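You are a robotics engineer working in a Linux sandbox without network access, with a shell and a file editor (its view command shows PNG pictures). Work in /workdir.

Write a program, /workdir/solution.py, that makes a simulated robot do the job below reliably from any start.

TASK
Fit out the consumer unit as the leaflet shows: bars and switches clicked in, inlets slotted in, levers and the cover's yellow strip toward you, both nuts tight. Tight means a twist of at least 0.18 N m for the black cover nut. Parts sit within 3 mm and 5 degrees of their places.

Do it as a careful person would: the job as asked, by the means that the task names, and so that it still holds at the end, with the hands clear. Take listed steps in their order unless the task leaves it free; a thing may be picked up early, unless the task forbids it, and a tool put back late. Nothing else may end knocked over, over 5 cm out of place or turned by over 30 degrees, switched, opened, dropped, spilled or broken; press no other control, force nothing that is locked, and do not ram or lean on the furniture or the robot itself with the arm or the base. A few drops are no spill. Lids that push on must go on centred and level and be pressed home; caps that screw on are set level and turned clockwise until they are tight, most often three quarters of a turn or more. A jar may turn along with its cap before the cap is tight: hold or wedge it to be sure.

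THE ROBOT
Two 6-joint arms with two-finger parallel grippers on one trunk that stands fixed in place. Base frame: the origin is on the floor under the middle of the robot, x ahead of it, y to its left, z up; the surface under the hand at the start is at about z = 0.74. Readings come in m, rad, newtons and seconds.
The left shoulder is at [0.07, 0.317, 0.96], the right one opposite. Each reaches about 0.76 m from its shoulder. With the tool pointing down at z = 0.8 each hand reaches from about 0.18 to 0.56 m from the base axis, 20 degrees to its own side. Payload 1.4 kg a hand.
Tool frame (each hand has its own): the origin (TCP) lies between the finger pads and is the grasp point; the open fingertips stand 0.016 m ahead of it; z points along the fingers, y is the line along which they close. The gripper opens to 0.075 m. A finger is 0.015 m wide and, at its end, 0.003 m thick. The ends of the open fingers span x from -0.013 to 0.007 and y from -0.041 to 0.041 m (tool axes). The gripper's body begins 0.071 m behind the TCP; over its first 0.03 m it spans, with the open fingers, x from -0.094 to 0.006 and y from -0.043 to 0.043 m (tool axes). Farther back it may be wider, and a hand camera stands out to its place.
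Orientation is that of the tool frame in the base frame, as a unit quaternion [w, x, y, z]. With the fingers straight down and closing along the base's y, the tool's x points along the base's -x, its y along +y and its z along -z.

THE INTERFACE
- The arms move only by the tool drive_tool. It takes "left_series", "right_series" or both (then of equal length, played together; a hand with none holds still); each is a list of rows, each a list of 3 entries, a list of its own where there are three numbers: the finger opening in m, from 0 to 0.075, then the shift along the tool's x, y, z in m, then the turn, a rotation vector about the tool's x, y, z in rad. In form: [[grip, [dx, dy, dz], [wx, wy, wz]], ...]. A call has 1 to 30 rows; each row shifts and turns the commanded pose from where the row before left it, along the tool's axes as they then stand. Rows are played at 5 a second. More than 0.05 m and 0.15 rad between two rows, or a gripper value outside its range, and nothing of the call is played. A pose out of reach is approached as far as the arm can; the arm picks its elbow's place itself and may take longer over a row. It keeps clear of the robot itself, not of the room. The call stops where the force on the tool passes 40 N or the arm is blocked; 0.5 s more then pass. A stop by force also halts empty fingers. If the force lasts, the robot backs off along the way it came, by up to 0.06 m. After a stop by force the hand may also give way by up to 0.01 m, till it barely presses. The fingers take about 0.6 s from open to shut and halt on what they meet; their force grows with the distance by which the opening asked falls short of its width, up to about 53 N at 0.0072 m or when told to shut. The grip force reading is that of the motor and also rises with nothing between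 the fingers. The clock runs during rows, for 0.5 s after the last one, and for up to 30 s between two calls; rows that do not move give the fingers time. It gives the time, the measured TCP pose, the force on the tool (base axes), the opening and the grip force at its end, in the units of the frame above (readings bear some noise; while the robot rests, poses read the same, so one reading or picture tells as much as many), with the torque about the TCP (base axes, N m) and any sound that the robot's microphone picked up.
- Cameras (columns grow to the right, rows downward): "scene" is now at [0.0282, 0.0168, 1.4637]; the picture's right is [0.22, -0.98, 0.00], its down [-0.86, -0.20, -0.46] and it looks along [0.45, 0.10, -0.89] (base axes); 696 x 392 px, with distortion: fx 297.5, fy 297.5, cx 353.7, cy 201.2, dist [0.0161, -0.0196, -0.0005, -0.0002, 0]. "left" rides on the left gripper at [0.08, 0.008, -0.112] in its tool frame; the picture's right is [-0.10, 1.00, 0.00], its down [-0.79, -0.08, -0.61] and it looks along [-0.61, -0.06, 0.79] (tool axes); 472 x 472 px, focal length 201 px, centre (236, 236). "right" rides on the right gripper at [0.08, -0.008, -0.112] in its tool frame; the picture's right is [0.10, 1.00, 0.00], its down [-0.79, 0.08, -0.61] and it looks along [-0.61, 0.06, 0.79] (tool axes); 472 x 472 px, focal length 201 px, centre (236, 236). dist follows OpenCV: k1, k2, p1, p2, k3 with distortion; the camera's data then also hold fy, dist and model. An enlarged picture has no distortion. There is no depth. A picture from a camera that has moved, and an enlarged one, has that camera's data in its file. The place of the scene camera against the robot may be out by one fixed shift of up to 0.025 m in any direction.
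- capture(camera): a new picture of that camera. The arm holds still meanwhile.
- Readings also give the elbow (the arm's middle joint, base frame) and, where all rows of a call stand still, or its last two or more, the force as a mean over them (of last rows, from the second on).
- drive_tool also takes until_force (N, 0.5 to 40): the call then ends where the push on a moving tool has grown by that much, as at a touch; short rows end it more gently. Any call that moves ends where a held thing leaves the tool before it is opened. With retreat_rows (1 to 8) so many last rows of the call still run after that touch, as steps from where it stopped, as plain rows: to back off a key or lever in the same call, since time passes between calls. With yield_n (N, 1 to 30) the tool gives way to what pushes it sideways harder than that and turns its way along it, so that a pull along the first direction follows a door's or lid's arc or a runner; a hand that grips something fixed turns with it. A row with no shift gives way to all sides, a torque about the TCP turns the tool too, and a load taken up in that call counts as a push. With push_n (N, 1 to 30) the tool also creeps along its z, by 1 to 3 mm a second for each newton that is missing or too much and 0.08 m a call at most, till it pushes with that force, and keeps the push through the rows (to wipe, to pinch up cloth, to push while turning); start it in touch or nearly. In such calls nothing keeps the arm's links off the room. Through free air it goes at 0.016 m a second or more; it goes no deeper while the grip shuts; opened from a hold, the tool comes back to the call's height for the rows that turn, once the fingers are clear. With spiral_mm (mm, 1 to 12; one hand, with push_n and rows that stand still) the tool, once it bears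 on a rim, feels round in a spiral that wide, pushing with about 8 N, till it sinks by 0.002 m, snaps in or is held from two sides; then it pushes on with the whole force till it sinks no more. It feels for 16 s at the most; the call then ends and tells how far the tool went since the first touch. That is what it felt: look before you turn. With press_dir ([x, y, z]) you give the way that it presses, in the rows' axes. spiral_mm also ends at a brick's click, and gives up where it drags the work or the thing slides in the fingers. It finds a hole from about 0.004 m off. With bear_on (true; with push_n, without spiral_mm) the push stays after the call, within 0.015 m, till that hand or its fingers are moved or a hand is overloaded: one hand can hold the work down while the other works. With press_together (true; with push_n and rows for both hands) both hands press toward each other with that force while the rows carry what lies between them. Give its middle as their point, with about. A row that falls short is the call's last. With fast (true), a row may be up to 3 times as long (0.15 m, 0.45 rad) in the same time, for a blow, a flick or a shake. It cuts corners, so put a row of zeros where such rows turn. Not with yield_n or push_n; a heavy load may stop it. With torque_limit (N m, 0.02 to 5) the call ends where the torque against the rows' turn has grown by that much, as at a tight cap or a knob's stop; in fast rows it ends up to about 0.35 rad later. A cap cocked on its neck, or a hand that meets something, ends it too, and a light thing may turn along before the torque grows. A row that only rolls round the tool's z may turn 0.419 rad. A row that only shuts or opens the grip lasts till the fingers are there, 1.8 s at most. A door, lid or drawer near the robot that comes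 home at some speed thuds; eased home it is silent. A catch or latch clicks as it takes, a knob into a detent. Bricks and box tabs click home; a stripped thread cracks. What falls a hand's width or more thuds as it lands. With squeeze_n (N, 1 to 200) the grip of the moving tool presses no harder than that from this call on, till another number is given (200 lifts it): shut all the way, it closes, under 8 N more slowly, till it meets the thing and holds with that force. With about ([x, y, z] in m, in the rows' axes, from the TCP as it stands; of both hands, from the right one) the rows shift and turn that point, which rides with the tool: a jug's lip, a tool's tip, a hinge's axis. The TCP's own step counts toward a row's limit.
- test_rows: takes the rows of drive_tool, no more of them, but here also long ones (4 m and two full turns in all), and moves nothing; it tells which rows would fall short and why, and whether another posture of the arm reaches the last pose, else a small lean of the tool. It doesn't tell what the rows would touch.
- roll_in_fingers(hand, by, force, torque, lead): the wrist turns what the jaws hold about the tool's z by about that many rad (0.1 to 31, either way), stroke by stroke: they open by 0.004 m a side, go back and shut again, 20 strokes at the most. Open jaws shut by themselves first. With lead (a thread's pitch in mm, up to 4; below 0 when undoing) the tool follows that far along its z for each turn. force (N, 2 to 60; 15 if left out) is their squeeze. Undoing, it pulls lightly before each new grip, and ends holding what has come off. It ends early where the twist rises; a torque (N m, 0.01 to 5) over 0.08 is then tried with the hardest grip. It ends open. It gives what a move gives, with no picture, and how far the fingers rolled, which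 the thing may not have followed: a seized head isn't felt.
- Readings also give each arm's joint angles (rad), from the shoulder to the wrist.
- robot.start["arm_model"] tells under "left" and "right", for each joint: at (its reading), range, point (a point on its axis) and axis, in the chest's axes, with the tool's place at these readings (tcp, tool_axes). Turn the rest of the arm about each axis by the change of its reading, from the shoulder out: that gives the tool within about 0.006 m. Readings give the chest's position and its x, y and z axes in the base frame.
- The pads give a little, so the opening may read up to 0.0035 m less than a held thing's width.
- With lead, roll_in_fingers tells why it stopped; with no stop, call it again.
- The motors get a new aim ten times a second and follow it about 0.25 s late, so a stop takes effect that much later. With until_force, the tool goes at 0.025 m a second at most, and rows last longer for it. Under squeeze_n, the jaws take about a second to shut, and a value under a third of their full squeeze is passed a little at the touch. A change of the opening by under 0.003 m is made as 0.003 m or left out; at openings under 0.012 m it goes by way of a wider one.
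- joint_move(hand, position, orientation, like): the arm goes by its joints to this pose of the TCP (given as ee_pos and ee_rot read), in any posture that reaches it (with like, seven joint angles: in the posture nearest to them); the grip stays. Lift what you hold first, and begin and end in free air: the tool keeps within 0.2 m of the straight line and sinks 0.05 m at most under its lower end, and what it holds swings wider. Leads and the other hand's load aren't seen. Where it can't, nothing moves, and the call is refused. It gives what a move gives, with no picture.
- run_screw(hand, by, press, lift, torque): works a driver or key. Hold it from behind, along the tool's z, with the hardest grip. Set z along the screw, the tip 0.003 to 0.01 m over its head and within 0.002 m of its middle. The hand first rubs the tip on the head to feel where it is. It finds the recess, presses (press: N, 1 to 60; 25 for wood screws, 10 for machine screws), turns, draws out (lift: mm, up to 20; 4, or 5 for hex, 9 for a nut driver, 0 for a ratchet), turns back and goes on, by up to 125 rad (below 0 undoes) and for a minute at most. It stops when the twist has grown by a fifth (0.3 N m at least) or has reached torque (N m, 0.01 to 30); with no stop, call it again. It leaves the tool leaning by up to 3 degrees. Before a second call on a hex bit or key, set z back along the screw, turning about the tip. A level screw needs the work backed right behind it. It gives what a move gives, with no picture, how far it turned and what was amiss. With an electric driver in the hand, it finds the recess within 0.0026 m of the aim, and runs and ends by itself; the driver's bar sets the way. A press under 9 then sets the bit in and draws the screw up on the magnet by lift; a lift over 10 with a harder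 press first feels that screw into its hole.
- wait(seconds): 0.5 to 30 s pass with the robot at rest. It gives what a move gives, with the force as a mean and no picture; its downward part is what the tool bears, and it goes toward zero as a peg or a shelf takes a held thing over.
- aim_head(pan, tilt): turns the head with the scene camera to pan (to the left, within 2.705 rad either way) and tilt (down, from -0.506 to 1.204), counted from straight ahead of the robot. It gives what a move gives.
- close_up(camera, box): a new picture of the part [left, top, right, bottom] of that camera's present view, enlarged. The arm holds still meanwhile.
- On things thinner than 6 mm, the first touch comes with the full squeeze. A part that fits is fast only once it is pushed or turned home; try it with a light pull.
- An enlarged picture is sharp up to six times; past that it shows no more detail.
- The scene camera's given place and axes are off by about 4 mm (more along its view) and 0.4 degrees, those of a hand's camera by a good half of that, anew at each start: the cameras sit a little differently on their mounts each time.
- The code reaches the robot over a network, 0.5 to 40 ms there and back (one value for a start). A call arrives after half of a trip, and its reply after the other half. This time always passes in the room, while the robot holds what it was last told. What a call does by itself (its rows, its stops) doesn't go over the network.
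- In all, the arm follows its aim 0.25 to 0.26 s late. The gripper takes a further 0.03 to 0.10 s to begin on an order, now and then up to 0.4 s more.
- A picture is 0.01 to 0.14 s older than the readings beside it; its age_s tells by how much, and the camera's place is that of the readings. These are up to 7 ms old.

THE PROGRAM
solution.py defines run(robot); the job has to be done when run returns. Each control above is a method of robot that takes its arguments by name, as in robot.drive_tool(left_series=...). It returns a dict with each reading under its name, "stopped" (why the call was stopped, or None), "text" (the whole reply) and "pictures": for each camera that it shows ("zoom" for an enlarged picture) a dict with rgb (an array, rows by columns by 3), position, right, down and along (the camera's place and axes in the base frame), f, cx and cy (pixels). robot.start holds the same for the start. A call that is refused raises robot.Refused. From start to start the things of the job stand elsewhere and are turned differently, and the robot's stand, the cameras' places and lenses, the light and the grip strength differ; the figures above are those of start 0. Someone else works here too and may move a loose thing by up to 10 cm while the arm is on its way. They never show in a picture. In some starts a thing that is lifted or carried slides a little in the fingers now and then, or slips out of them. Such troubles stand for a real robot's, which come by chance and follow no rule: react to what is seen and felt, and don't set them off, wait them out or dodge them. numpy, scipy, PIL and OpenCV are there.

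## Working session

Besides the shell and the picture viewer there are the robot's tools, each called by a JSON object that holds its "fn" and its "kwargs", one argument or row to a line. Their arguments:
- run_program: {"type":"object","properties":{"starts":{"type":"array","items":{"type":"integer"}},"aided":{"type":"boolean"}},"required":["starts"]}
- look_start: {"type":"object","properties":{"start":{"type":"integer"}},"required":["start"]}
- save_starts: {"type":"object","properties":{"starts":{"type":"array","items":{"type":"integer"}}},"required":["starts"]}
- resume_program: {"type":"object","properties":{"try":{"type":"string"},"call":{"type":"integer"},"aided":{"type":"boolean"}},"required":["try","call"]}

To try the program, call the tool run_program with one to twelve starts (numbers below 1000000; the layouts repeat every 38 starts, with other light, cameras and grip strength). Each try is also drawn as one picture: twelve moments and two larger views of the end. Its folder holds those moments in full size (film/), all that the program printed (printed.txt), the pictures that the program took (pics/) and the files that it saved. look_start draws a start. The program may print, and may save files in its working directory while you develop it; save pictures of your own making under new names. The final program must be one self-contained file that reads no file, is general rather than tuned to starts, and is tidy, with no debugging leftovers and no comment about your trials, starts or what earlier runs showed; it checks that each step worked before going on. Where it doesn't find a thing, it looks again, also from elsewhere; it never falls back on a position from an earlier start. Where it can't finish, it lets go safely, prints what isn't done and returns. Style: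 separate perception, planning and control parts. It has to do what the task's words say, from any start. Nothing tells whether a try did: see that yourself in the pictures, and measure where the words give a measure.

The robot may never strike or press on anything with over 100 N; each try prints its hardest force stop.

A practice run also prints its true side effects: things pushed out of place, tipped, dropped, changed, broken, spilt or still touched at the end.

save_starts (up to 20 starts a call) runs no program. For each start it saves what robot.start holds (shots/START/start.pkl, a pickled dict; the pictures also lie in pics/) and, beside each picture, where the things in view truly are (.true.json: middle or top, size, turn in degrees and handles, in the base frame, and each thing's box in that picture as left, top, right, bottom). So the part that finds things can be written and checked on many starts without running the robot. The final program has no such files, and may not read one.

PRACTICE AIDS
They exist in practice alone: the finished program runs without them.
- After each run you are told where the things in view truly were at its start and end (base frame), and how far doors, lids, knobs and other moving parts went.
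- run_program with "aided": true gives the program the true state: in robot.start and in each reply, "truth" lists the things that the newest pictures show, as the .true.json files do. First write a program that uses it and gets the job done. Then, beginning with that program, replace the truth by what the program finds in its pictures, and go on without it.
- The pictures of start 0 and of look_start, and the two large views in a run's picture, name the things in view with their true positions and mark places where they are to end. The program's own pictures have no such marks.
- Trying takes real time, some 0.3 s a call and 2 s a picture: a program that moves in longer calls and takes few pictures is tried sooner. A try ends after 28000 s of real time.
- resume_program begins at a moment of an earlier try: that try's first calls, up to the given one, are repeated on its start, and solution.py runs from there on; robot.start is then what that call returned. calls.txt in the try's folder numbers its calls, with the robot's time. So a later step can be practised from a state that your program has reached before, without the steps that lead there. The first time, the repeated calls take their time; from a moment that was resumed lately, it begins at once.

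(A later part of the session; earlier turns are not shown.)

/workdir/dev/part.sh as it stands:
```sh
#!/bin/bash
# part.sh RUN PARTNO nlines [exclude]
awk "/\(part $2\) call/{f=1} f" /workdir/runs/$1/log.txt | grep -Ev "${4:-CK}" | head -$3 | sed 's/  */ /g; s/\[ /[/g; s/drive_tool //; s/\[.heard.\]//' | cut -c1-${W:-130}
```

{"fn": "run_program", "kwargs": {
  "starts": [70,71,72,73,75,77,79,80]
}}

```text
start 70: the program ran to its end; ended at 2107 s after 1200 calls; force stops 0; side effects: none; picture: runs/044_start70/film.png
truly, at the start (base frame, m): cable inlet middle [0.323, -0.15, 0.758], turned -96.0 degrees; cable inlet middle [0.263, -0.255, 0.758], turned 7.0 degrees; cable inlet middle [0.276, -0.199, 0.758], turned 31.0 degrees; cable inlet middle [0.349, 0.064, 0.758], turned 110.0 degrees; white front cover middle [0.371, -0.509, 0.763], turned 142.0 degrees; red main switch middle [0.773, 0.204, 0.758], turned -161.0 degrees; blue earth leakage switch middle [0.641, 0.222, 0.776], turned -98.0 degrees; narrow circuit breaker middle [0.655, 0.025, 0.776], turned -118.0 degrees; narrow circuit breaker middle [0.43, 0.249, 0.776], turned -115.0 degrees; narrow circuit breaker middle [0.643, 0.282, 0.776], turned -86.0 degrees; blue earth leakage switch middle [0.663, 0.118, 0.776], turned -102.0 degrees; narrow circuit breaker middle [0.535, 0.226, 0.776], turned -90.0 degrees; narrow circuit breaker middle [0.542, 0.161, 0.776], turned -125.0 degrees; narrow circuit breaker middle [0.555, 0.099, 0.776], turned -96.0 degrees; green earth bar middle [0.358, 0.162, 0.746], turned -77.0 degrees; blue neutral bar middle [0.457, 0.169, 0.746], turned -69.0 degrees
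truly, at the end (base frame, m): cable inlet middle [0.577, -0.102, 0.762], turned -103.0 degrees; cable inlet middle [0.591, -0.048, 0.762], turned -104.0 degrees; cable inlet middle [0.551, -0.211, 0.762], turned -104.0 degrees; cable inlet middle [0.565, -0.156, 0.762], turned 77.0 degrees; white front cover middle [0.493, -0.111, 0.785], turned -104.0 degrees; red main switch middle [0.514, -0.022, 0.783], turned -103.0 degrees; blue earth leakage switch middle [0.506, -0.058, 0.783], turned -103.0 degrees; narrow circuit breaker middle [0.478, -0.173, 0.783], turned -104.0 degrees; narrow circuit breaker middle [0.474, -0.19, 0.783], turned -104.0 degrees; narrow circuit breaker middle [0.47, -0.208, 0.783], turned -104.0 degrees; blue earth leakage switch middle [0.485, -0.146, 0.783], turned -104.0 degrees; narrow circuit breaker middle [0.499, -0.084, 0.783], turned -104.0 degrees; narrow circuit breaker middle [0.495, -0.102, 0.783], turned -104.0 degrees; narrow circuit breaker middle [0.491, -0.119, 0.783], turned -103.0 degrees; green earth bar middle [0.448, -0.017, 0.756], turned 77.0 degrees; blue neutral bar middle [0.429, -0.095, 0.756], turned 76.0 degrees
The consumer unit is fitted out.

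start 71: the program ran to its end; ended at 1860 s after 1006 calls; force stops 0; side effects: none; picture: runs/044_start71/film.png
truly, at the start (base frame, m): cable inlet middle [0.412, 0.05, 0.758], turned -151.0 degrees; cable inlet middle [0.417, 0.112, 0.758], turned 142.0 degrees; cable inlet middle [0.38, 0.172, 0.758], turned -94.0 degrees; cable inlet middle [0.424, -0.014, 0.758], turned -166.0 degrees; white front cover middle [0.545, -0.325, 0.763], turned -21.0 degrees; red main switch middle [0.651, 0.419, 0.776], turned -90.0 degrees; blue earth leakage switch middle [0.671, 0.323, 0.776], turned -116.0 degrees; narrow circuit breaker middle [0.59, 0.214, 0.776], turned -70.0 degrees; narrow circuit breaker middle [0.485, 0.385, 0.776], turned -72.0 degrees; narrow circuit breaker middle [0.44, 0.326, 0.776], turned -78.0 degrees; blue earth leakage switch middle [0.327, 0.396, 0.758], turned 172.0 degrees; narrow circuit breaker middle [0.408, 0.273, 0.776], turned -67.0 degrees; narrow circuit breaker middle [0.557, 0.272, 0.776], turned -54.0 degrees; narrow circuit breaker middle [0.451, 0.183, 0.776], turned -104.0 degrees; green earth bar middle [0.32, 0.308, 0.746], turned 74.0 degrees; blue neutral bar middle [0.44, 0.46, 0.746], turned 74.0 degrees
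truly, at the end (base frame, m): cable inlet middle [0.634, 0.009, 0.762], turned 97.0 degrees; cable inlet middle [0.648, -0.102, 0.762], turned -83.0 degrees; white front cover middle [0.557, -0.029, 0.785], turned -83.0 degrees; red main switch middle [0.546, 0.062, 0.783], turned -83.0 degrees; blue earth leakage switch middle [0.551, 0.025, 0.783], turned -83.0 degrees; narrow circuit breaker middle [0.571, -0.128, 0.783], turned -83.0 degrees; narrow circuit breaker middle [0.568, -0.11, 0.783], turned -83.0 degrees; narrow circuit breaker middle [0.557, -0.02, 0.783], turned -83.0 degrees; blue earth leakage switch middle [0.563, -0.065, 0.783], turned -83.0 degrees; narrow circuit breaker middle [0.554, -0.002, 0.783], turned -83.0 degrees; narrow circuit breaker middle [0.559, -0.038, 0.783], turned -83.0 degrees; narrow circuit breaker middle [0.566, -0.092, 0.783], turned -83.0 degrees; green earth bar middle [0.482, 0.042, 0.756], turned -83.0 degrees; blue neutral bar middle [0.503, -0.116, 0.756], turned 97.0 degrees; black cover nut middle [0.54, 0.108, 0.809], turned -153.0 degrees; black cover nut middle [0.575, -0.166, 0.809], turned 155.0 degrees
The consumer unit is fitted out.

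start 72: the program ran to its end; ended at 1836 s after 1042 calls; force stops 0; side effects: none; picture: runs/044_start72/film.png
truly, at the start (base frame, m): cable inlet middle [0.556, 0.235, 0.758], turned -97.0 degrees; cable inlet middle [0.271, 0.258, 0.758], turned -92.0 degrees; cable inlet middle [0.61, 0.024, 0.758], turned 171.0 degrees; cable inlet middle [0.547, -0.08, 0.758], turned -172.0 degrees; white front cover middle [0.525, -0.286, 0.763], turned 161.0 degrees; red main switch middle [0.622, 0.458, 0.758], turned 177.0 degrees; blue earth leakage switch middle [0.35, 0.601, 0.758], turned 153.0 degrees; narrow circuit breaker middle [0.513, 0.321, 0.776], turned -47.0 degrees; narrow circuit breaker middle [0.466, 0.466, 0.776], turned -71.0 degrees; narrow circuit breaker middle [0.333, 0.438, 0.776], turned -85.0 degrees; blue earth leakage switch middle [0.196, 0.404, 0.758], turned 171.0 degrees; narrow circuit breaker middle [0.313, 0.386, 0.776], turned -83.0 degrees; narrow circuit breaker middle [0.414, 0.4, 0.776], turned -86.0 degrees; narrow circuit breaker middle [0.392, 0.323, 0.776], turned -71.0 degrees; green earth bar middle [0.297, 0.152, 0.746], turned 70.0 degrees; blue neutral bar middle [0.465, 0.534, 0.746], turned -128.0 degrees
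truly, at the end (base frame, m): cable inlet middle [0.53, 0.193, 0.762], turned -80.0 degrees; white front cover middle [0.466, 0.097, 0.785], turned -80.0 degrees; red main switch middle [0.45, 0.187, 0.783], turned -80.0 degrees; blue earth leakage switch middle [0.456, 0.151, 0.783], turned -80.0 degrees; narrow circuit breaker middle [0.477, 0.034, 0.783], turned -81.0 degrees; narrow circuit breaker middle [0.464, 0.106, 0.783], turned -81.0 degrees; narrow circuit breaker middle [0.483, -0.002, 0.783], turned -80.0 degrees; blue earth leakage switch middle [0.472, 0.061, 0.783], turned -81.0 degrees; narrow circuit breaker middle [0.467, 0.088, 0.783], turned -81.0 degrees; narrow circuit breaker middle [0.48, 0.016, 0.783], turned -80.0 degrees; narrow circuit breaker middle [0.461, 0.124, 0.783], turned -81.0 degrees; green earth bar middle [0.387, 0.164, 0.756], turned -80.0 degrees; blue neutral bar middle [0.414, 0.007, 0.756], turned -80.0 degrees; blue neutral bar middle [0.401, 0.086, 0.756], turned -80.0 degrees; black cover nut middle [0.489, -0.039, 0.809], turned 81.0 degrees; black cover nut middle [0.442, 0.233, 0.809], turned -28.0 degrees
The consumer unit is fitted out.

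start 73: the program ran to its end; ended at 1766 s after 995 calls; force stops 0; side effects: none; picture: runs/044_start73/film.png
truly, at the start (base frame, m): cable inlet middle [0.248, 0.396, 0.758], turned -145.0 degrees; cable inlet middle [0.293, -0.146, 0.758], turned -154.0 degrees; cable inlet middle [0.61, 0.052, 0.758], turned 129.0 degrees; cable inlet middle [0.325, 0.143, 0.758], turned -47.0 degrees; white front cover middle [0.549, -0.359, 0.763], turned -57.0 degrees; red main switch middle [0.503, 0.51, 0.758], turned 176.0 degrees; blue earth leakage switch middle [0.262, 0.542, 0.758], turned 65.0 degrees; narrow circuit breaker middle [0.505, 0.228, 0.776], turned -80.0 degrees; narrow circuit breaker middle [0.397, 0.496, 0.776], turned -111.0 degrees; narrow circuit breaker middle [0.365, 0.405, 0.776], turned -116.0 degrees; blue earth leakage switch middle [0.64, 0.298, 0.758], turned -90.0 degrees; narrow circuit breaker middle [0.344, 0.344, 0.776], turned -83.0 degrees; narrow circuit breaker middle [0.334, 0.299, 0.776], turned -72.0 degrees; narrow circuit breaker middle [0.41, 0.257, 0.776], turned -87.0 degrees; green earth bar middle [0.233, 0.274, 0.746], turned -160.0 degrees; blue neutral bar middle [0.461, 0.333, 0.746], turned -89.0 degrees
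truly, at the end (base frame, m): cable inlet middle [0.539, 0.018, 0.762], turned -84.0 degrees; cable inlet middle [0.546, -0.037, 0.762], turned -84.0 degrees; cable inlet middle [0.527, 0.129, 0.762], turned -83.0 degrees; white front cover middle [0.457, 0.038, 0.785], turned -84.0 degrees; red main switch middle [0.447, 0.128, 0.783], turned -84.0 degrees; blue earth leakage switch middle [0.451, 0.092, 0.783], turned -84.0 degrees; narrow circuit breaker middle [0.463, -0.026, 0.783], turned -84.0 degrees; narrow circuit breaker middle [0.467, -0.062, 0.783], turned -84.0 degrees; narrow circuit breaker middle [0.465, -0.044, 0.783], turned -84.0 degrees; blue earth leakage switch middle [0.461, 0.001, 0.783], turned -84.0 degrees; narrow circuit breaker middle [0.456, 0.046, 0.783], turned -84.0 degrees; narrow circuit breaker middle [0.454, 0.064, 0.783], turned -84.0 degrees; narrow circuit breaker middle [0.458, 0.028, 0.783], turned -84.0 degrees; green earth bar middle [0.382, 0.11, 0.756], turned -84.0 degrees; blue neutral bar middle [0.391, 0.03, 0.756], turned -84.0 degrees; blue neutral bar middle [0.4, -0.049, 0.756], turned -84.0 degrees
The consumer unit is fitted out.

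start 75: the program ran to its end; ended at 1992 s after 1082 calls; force stops 0; side effects: none; picture: runs/044_start75/film.png
truly, at the start (base frame, m): cable inlet middle [0.667, 0.215, 0.758], turned -132.0 degrees; cable inlet middle [0.4, -0.105, 0.758], turned 64.0 degrees; cable inlet middle [0.327, -0.137, 0.758], turned -112.0 degrees; cable inlet middle [0.352, -0.184, 0.758], turned 7.0 degrees; white front cover middle [0.568, -0.415, 0.763], turned -151.0 degrees; red main switch middle [0.457, 0.433, 0.758], turned 168.0 degrees; blue earth leakage switch middle [0.406, 0.266, 0.758], turned 20.0 degrees; narrow circuit breaker middle [0.61, 0.101, 0.776], turned -79.0 degrees; narrow circuit breaker middle [0.473, 0.346, 0.776], turned -98.0 degrees; narrow circuit breaker middle [0.482, 0.278, 0.776], turned -86.0 degrees; blue earth leakage switch middle [0.778, 0.281, 0.758], turned 165.0 degrees; narrow circuit breaker middle [0.574, 0.231, 0.776], turned -111.0 degrees; narrow circuit breaker middle [0.443, 0.165, 0.776], turned -73.0 degrees; narrow circuit breaker middle [0.488, 0.106, 0.776], turned -64.0 degrees; green earth bar middle [0.373, -0.012, 0.746], turned 72.0 degrees; blue neutral bar middle [0.349, 0.376, 0.746], turned 171.0 degrees
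truly, at the end (base frame, m): cable inlet middle [0.636, -0.169, 0.762], turned 95.0 degrees; white front cover middle [0.551, -0.09, 0.785], turned -86.0 degrees; red main switch middle [0.543, 0.0, 0.783], turned -86.0 degrees; blue earth leakage switch middle [0.546, -0.037, 0.783], turned -85.0 degrees; narrow circuit breaker middle [0.558, -0.191, 0.783], turned -86.0 degrees; narrow circuit breaker middle [0.55, -0.082, 0.783], turned -86.0 degrees; narrow circuit breaker middle [0.551, -0.1, 0.783], turned -86.0 degrees; blue earth leakage switch middle [0.553, -0.127, 0.783], turned -86.0 degrees; narrow circuit breaker middle [0.557, -0.173, 0.783], turned -86.0 degrees; narrow circuit breaker middle [0.548, -0.064, 0.783], turned -85.0 degrees; narrow circuit breaker middle [0.555, -0.155, 0.783], turned -86.0 degrees; blue neutral bar middle [0.485, -0.096, 0.756], turned 94.0 degrees; blue neutral bar middle [0.491, -0.176, 0.756], turned 94.0 degrees; black cover nut middle [0.561, -0.229, 0.809], turned 109.0 degrees; black cover nut middle [0.54, 0.046, 0.809], turned 153.0 degrees
The consumer unit is fitted out.

start 77: the program ran to its end; ended at 2073 s after 1168 calls; force stops 1, the hardest at 40 N; side effects: none; picture: runs/044_start77/film.png
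truly, at the start (base frame, m): cable inlet middle [0.284, -0.128, 0.758], turned 36.0 degrees; cable inlet middle [0.33, 0.034, 0.758], turned -116.0 degrees; cable inlet middle [0.291, -0.05, 0.758], turned -121.0 degrees; cable inlet middle [0.28, 0.126, 0.758], turned 31.0 degrees; white front cover middle [0.416, -0.488, 0.763], turned -41.0 degrees; red main switch middle [0.472, 0.44, 0.758], turned 33.0 degrees; blue earth leakage switch middle [0.564, 0.279, 0.758], turned -79.0 degrees; narrow circuit breaker middle [0.545, 0.075, 0.776], turned -115.0 degrees; narrow circuit breaker middle [0.433, 0.315, 0.776], turned -108.0 degrees; narrow circuit breaker middle [0.446, 0.271, 0.776], turned -94.0 degrees; blue earth leakage switch middle [0.611, 0.386, 0.758], turned -174.0 degrees; narrow circuit breaker middle [0.445, 0.232, 0.776], turned -102.0 degrees; narrow circuit breaker middle [0.502, 0.152, 0.776], turned -83.0 degrees; narrow circuit breaker middle [0.412, 0.107, 0.776], turned -105.0 degrees; green earth bar middle [0.646, 0.226, 0.746], turned 25.0 degrees; blue neutral bar middle [0.348, 0.266, 0.746], turned 163.0 degrees
truly, at the end (base frame, m): cable inlet middle [0.544, -0.082, 0.762], turned -94.0 degrees; cable inlet middle [0.54, -0.138, 0.762], turned 86.0 degrees; white front cover middle [0.463, -0.103, 0.785], turned -94.0 degrees; red main switch middle [0.468, -0.013, 0.783], turned -94.0 degrees; blue earth leakage switch middle [0.459, -0.141, 0.783], turned -94.0 degrees; narrow circuit breaker middle [0.462, -0.095, 0.783], turned -94.0 degrees; narrow circuit breaker middle [0.455, -0.204, 0.783], turned -94.0 degrees; narrow circuit breaker middle [0.457, -0.186, 0.783], turned -94.0 degrees; blue earth leakage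 switch middle [0.465, -0.05, 0.783], turned -95.0 degrees; narrow circuit breaker middle [0.458, -0.168, 0.783], turned -94.0 degrees; narrow circuit breaker middle [0.461, -0.113, 0.783], turned -94.0 degrees; narrow circuit breaker middle [0.464, -0.077, 0.783], turned -94.0 degrees; black cover nut middle [0.471, 0.033, 0.809], turned 6.0 degrees; black cover nut middle [0.453, -0.242, 0.809], turned -174.0 degrees
The consumer unit is fitted out.

start 79: the program ran to its end; ended at 1896 s after 1043 calls; force stops 0; side effects: none; picture: runs/044_start79/film.png
truly, at the start (base frame, m): cable inlet middle [0.658, 0.02, 0.758], turned -162.0 degrees; cable inlet middle [0.385, -0.044, 0.758], turned 57.0 degrees; cable inlet middle [0.517, -0.233, 0.758], turned 160.0 degrees; cable inlet middle [0.357, -0.29, 0.758], turned -167.0 degrees; white front cover middle [0.585, -0.404, 0.763], turned -169.0 degrees; red main switch middle [0.65, 0.397, 0.758], turned -110.0 degrees; blue earth leakage switch middle [0.364, 0.096, 0.758], turned 97.0 degrees; narrow circuit breaker middle [0.589, 0.177, 0.776], turned -91.0 degrees; narrow circuit breaker middle [0.441, 0.424, 0.776], turned -57.0 degrees; narrow circuit breaker middle [0.347, 0.275, 0.776], turned -111.0 degrees; blue earth leakage switch middle [0.659, 0.273, 0.776], turned -94.0 degrees; narrow circuit breaker middle [0.478, 0.301, 0.776], turned -107.0 degrees; narrow circuit breaker middle [0.484, 0.222, 0.776], turned -87.0 degrees; narrow circuit breaker middle [0.485, 0.179, 0.776], turned -80.0 degrees; green earth bar middle [0.385, 0.184, 0.746], turned 93.0 degrees; blue neutral bar middle [0.313, 0.381, 0.746], turned -147.0 degrees
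truly, at the end (base frame, m): cable inlet middle [0.622, -0.103, 0.762], turned 96.0 degrees; white front cover middle [0.535, -0.027, 0.785], turned -84.0 degrees; red main switch middle [0.524, 0.063, 0.783], turned -84.0 degrees; blue earth leakage switch middle [0.528, 0.027, 0.783], turned -84.0 degrees; narrow circuit breaker middle [0.544, -0.127, 0.783], turned -84.0 degrees; narrow circuit breaker middle [0.531, -0.001, 0.783], turned -83.0 degrees; narrow circuit breaker middle [0.533, -0.019, 0.783], turned -84.0 degrees; blue earth leakage switch middle [0.537, -0.064, 0.783], turned -84.0 degrees; narrow circuit breaker middle [0.535, -0.037, 0.783], turned -84.0 degrees; narrow circuit breaker middle [0.54, -0.091, 0.783], turned -85.0 degrees; narrow circuit breaker middle [0.542, -0.109, 0.783], turned -85.0 degrees; green earth bar middle [0.46, 0.045, 0.756], turned -84.0 degrees; blue neutral bar middle [0.468, -0.035, 0.756], turned 96.0 degrees; black cover nut middle [0.548, -0.165, 0.809], turned 143.0 degrees; black cover nut middle [0.519, 0.11, 0.809], turned -95.0 degrees
The consumer unit is fitted out.

start 80: the program ran to its end; ended at 1429 s after 892 calls; force stops 0; side effects: none; picture: runs/044_start80/film.png
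truly, at the start (base frame, m): cable inlet middle [0.379, -0.09, 0.758], turned -175.0 degrees; cable inlet middle [0.408, -0.17, 0.758], turned 154.0 degrees; cable inlet middle [0.358, 0.011, 0.758], turned 33.0 degrees; cable inlet middle [0.359, 0.173, 0.758], turned 36.0 degrees; white front cover middle [0.568, -0.348, 0.763], turned 29.0 degrees; red main switch middle [0.401, 0.539, 0.758], turned 12.0 degrees; blue earth leakage switch middle [0.612, 0.46, 0.758], turned 97.0 degrees; narrow circuit breaker middle [0.612, 0.225, 0.776], turned -69.0 degrees; narrow circuit breaker middle [0.379, 0.419, 0.776], turned -80.0 degrees; narrow circuit breaker middle [0.396, 0.374, 0.776], turned -78.0 degrees; blue earth leakage switch middle [0.607, 0.292, 0.776], turned -82.0 degrees; narrow circuit breaker middle [0.521, 0.387, 0.776], turned -81.0 degrees; narrow circuit breaker middle [0.489, 0.314, 0.776], turned -89.0 degrees; narrow circuit breaker middle [0.479, 0.256, 0.776], turned -102.0 degrees; green earth bar middle [0.638, 0.379, 0.746], turned 22.0 degrees; blue neutral bar middle [0.319, 0.48, 0.746], turned 61.0 degrees
truly, at the end (base frame, m): white front cover middle [0.539, 0.02, 0.785], turned -85.0 degrees; red main switch middle [0.53, 0.11, 0.783], turned -85.0 degrees; blue earth leakage switch middle [0.541, -0.017, 0.783], turned -85.0 degrees; narrow circuit breaker middle [0.547, -0.08, 0.783], turned -85.0 degrees; narrow circuit breaker middle [0.544, -0.044, 0.783], turned -85.0 degrees; narrow circuit breaker middle [0.536, 0.046, 0.783], turned -84.0 degrees; blue earth leakage switch middle [0.533, 0.074, 0.783], turned -85.0 degrees; narrow circuit breaker middle [0.545, -0.062, 0.783], turned -85.0 degrees; narrow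 circuit breaker middle [0.537, 0.028, 0.783], turned -85.0 degrees; narrow circuit breaker middle [0.539, 0.01, 0.783], turned -85.0 degrees; black cover nut middle [0.526, 0.157, 0.809], turned 35.0 degrees; black cover nut middle [0.69, 0.052, 0.753], turned 164.0 degrees
Not done: nut (part 19).
```

```bash
cd /workdir/dev; python3 sm.py 044
```

```text
044_start70 1:lR. 2:lR. 3:lR. 4:R.. 5:R. 6:R. 7:R. 8:lR. 9:lR. 10:lR[730@393 right arm fell short: stopped in row 6 (right hand): held thing left tool; ]l[767@420 left arm fell short: stopped in row 5 (left hand): held thing left tool; co]lR. 11:lR. 12:lR[1017@561 right arm fell short: stopped in row 5 (right hand): held thing left tool; ]R. 13:lR. 14:lR[1215@681 right arm fell short: stopped in row 7 (right hand): held thing left tool; ]lR. 15:llR. 16:rrrrlR. 17:R. 18:L..S''''''''''''''''!!'' 19:lR.S''''''''''!!' T 2443
044_start71 1:llL. 2:R. 3:lrR. 4:L. 5:R. 6:R.. 7:R. 8:lL. 9:lL. 10:L. 11:L. 12:L. 13:lR. 14:lR. 15:lR. 16:lR. 17:rR. 18:L...S''''''''''''''''!!! 19:R.S''''''''''''''''!!!! T 1991
044_start72 1:llL. 2:lL. 3:llL. 4:L.. 5:L.... 6:L......[625@291 inlet does not go into its place]L. 7:R. 8:lL. 9:lL. 10:L. 11:L. 12:L.[1101@571 no leakage switch is within reach] 13:llL. 14:L. 15:L. 16:L. 17:R. 18:L.S''''''''''!!!' 19:L....S'''''!'''''''''''! T 2184
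044_start73 1:lllL. 2:llL. 3:lrR. 4:L. 5:L. 6:L. 7:lR. 8:lL. 9:lL. 10:L. 11:L. 12:L. 13:lR. 14:L. 15:lR. 16:lR. 17:rR. 18:L.S''''''''''!!!!!! 19:L...S''''''''''!'!! T 2039
044_start75 1:rrR. 2:lR. 3:llR. 4:R. 5:R. 6:rR. 7:lR. 8:lL. 9:lrR. 10:lR. 11:lR. 12:lR. 13:lR. 14:lR. 15:lR. 16:lR. 17:R. 18:L.S''''''''''''''''''!!!' 19:lR.S''''''''''''''!!!! T 2195
044_start77 1:l[91@40 fingers did not close on earth bar]llL. 2:lL{ 150 stopped in row 1 (left ha}. 3:llR. 4:R.. 5:R. 6:R. 7:R. 8:l[597@324 left arm fell short: stopped in row 10 (left hand): held thing left tool; c]lR. 9:lR. 10:R. 11:R. 12:lR. 13:lrR. 14:l[1116@631 left hand's camera does not show things where they should be]rR. 15:l[1286@725 breaker is not where it should be]l[1329@748 left arm fell short: stopped in row 7 (left hand): held thing left tool; co]lR. 16:lR.. 17:R.. 18:L..S'''''''''''''''''' 19:lR.S''''''''''!!' T 2343
044_start79 1:llL. 2:lR. 3:rR. 4:L. 5:R.. 6:R. 7:rR. 8:l[521@308 fingers did not get round main switch]lR. 9:lR. 10:L. 11:R. 12:lR. 13:lR.. 14:lR. 15:lR. 16:lR. 17:R. 18:L.S'!''''''''''''''!' 19:lR.S!'!''''!''!'''''''!' T 2074
044_start80 1:llL. 2:rrL. 3:lrR. 4:L.. 5:L. 6:R. 7:R. 8:llL. 9:lL. 10:L. 11:L. 12:L. 13:lR. 14:lR. 15:lR. 16:lR. 17:rR. 18:L.S'''''''''''''!!!! 19:l[1553@848 a nut is no longer where it was][1569@848 no nut is within reach][1578@848 no nut is within reach][1587@848 no nut is within reach] <<KeyError: 'too many troubles'>> T 1587
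```

```bash
cd /workdir/dev; W=200 ./part.sh 044_start80 19 12; python3 why.py 044_start80; echo; W=200 ./part.sh 044_start72 12 36 | tail -22; echo; grep -B8 -A6 "!! 150" ../runs/044_start77/log.txt | sed 's/  */ /g' | cut -c1-220; ls ../runs/044_start80/v | tail -3
```

```text
1544 nut (part 19) call 848 nut [710.2 133.5 753.2] left 3.23 set down tilt 45 24.00 skew 0 lean 0
1550 look #228 l (0.36,289) RR corr [0.0 0.0 0.0] 0.0
1553 wood nut 0.90 446.15
1553 TROUBLE a nut is no longer where it was
1568 found [('nut', array([708.0, 48.7, 753.2]), array([0.0, 0.0, 1.0]), (0.93, np.float64(0.79)))] #229
1569 TROUBLE no nut is within reach
1578 found [] #230
1578 TROUBLE no nut is within reach
1587 found [] #231
1587 TROUBLE no nut is within reach
1587 Traceback (most recent call last):
 File "solution.py", line 2533, in do
892 nut (part 19) place [ 567.9 -121.8  800.5] yaw -85 [('left', array([ 68.7, 296.6, 961.7])), ('right', array([  69.1, -303.8,  962.5]))]
 body [708.0  48.7 753.2] yaw -160 spots [array([490.0, 285.0]), array([ 490.0, -255.0]), array([355.0,  15.0]), array([415.0, 270.0]), array([ 490.0, -330.0]), array([370.0, -60.0])]
   start [38  0] [0 0] []
   station [5916 5952] [5062 5278] []
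   goal [ 82 310] [ 46 274] [(0, 0, 63), (0, 0, 64), (0, 0, 65), (0, 0, 66), (0, 0, 67), (0, 0, 68), (0, 0, 69), (0, 1, 39), (0, 1, 40), (0, 1, 41), (0, 1, 42), (0, 1, 43)]

1101 sits 0.88 0.22
1101 latches lacking 0
1101 TROUBLE no leakage switch is within reach
1113 found [] #193
1117 look #194 l (0.94,119) corr [0.1 0.0 0.0] 0.0
1118 found [] #195
1121 look #196 l (0.83,833) corr [0.1 -0.1 -0.4] 0.1
1122 found [] #197
1131 look #198 r (0.93,371) corr [-0.1 -0.3 -0.2] 0.1
1131 found [] #199
1134 look #200 r (0.93,394) corr [-0.1 -0.0 -0.0] 0.0
1134 found [] #201
1139 look #202 r (0.80,358) corr [0.1 -0.0 0.1] 0.1
1139 found [] #203
1150 look #204 l (0.76,941) corr [0.7 -0.1 -0.1] 0.1
1150 found [] #205
1154 look #206 l (0.91,242) corr [0.3 -0.1 0.0] 0.0
1155 found [('leakage switch', array([190.3, 425.5, 757.9]), array([1.0, 0.0, 0.0]), (0.84, np.float64(0.99)))] #207
1157 leakage switch (part 13) call 629 leakage switch [190.3 425.5 757.9] left 3.92 set down tilt 25 44.00 skew 0 lean 0
1161 look #208 l (0.90,362) corr [-0.2 -0.1 -0.3] 0.0
1164 look #209 l (0.92,225) corr [0.0 -0.1 -0.2] 0.0
1164 at [0.6 0.1 -0.6 -0.0 -0.1 -0.2]

 275 down [-0.3 0.5 0.9 -0.0 -0.1 -0.2] w 0.43
 278 look #35 l (0.94,769) corr [0.6 0.3 0.1] 0.0
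 278 rests (0.90,139)
 278 CK 143 move
 286 neutral bar (part 2) call 143 neutral bar [353.4 421.0 753.0] left 1.61 final tilt 20 13.00 skew 0 lean 0
 294 look #36 l (0.93,479) corr [ 0.2 0.1 -0.4] 0.0
 297 look #37 l (0.81,329) corr [ 0.2 0.3 -0.2] 0.0
 297 at [ 0.1 1.2 -0.0 -0.1 0.3 -0.1]
 298 !! 150 drive_tool stopped in row 1 (left hand): the force on the tool passed its limit at 40 N (the readings are from after the stop); the commanded pose is now the measured one []
 303 look #38 l (0.88,441) corr [ 0.1 -0.3 -0.1] 0.0 held (0.76,123)
 303 hold [-0.4 0.3 0.2 1.4 -0.8 -0.7] 12.30 w 0.50
 314 look #39 l (0.79,961) corr [-0.2 -0.1 0.5] 0.1 held (0.79,126)
 317 look #40 l (0.79,700) corr [-0.2 0.4 -0.2] 0.1 held (0.81,126)
 317 CK 158 hover
 319 hover [-0.0 -0.5 -0.3 -0.0 -0.0 -0.1]
229.jpg
230.jpg
231.jpg
```

```bash
cd /workdir/dev; python3 -c "
import cv2,numpy as np
i=cv2.imread('/workdir/runs/044_start80/v/229.jpg'); a=i[0:600,900:1900]; j=cv2.imread('/workdir/runs/044_start72/v/193.jpg'); b=cv2.resize(j[300:,0:1400],None,fx=1000/1400,fy=1000/1400); cv2.imwrite('/tmp/m.png',np.vstack([a,b]))"; grep -E "found|survey" ../runs/044_start72/log.txt | cut -c1-200 | head -30
```

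```text
  32 survey 20 #1
  33   found [] #2
  85   found [] #14
  89   found [] #16
 100   found [] #18
 104   found [] #20
 109   found [] #22
 113   found [] #24
 124   found [] #26
 129   found [] #28
 646   found [] #115
 656   found [] #117
 664   found [] #119
 680   found [] #121
 686   found [] #123
 693   found [] #125
 712   found [] #127
 719   found [] #129
 727   found [] #131
1113   found [] #193
1118   found [] #195
1122   found [] #197
1131   found [] #199
1134   found [] #201
1139   found [] #203
1150   found [] #205
1155   found [('leakage switch', array([190.3, 425.5, 757.9]), array([1.0, 0.0, 0.0]), (0.84, np.float64(0.99)))] #207
```

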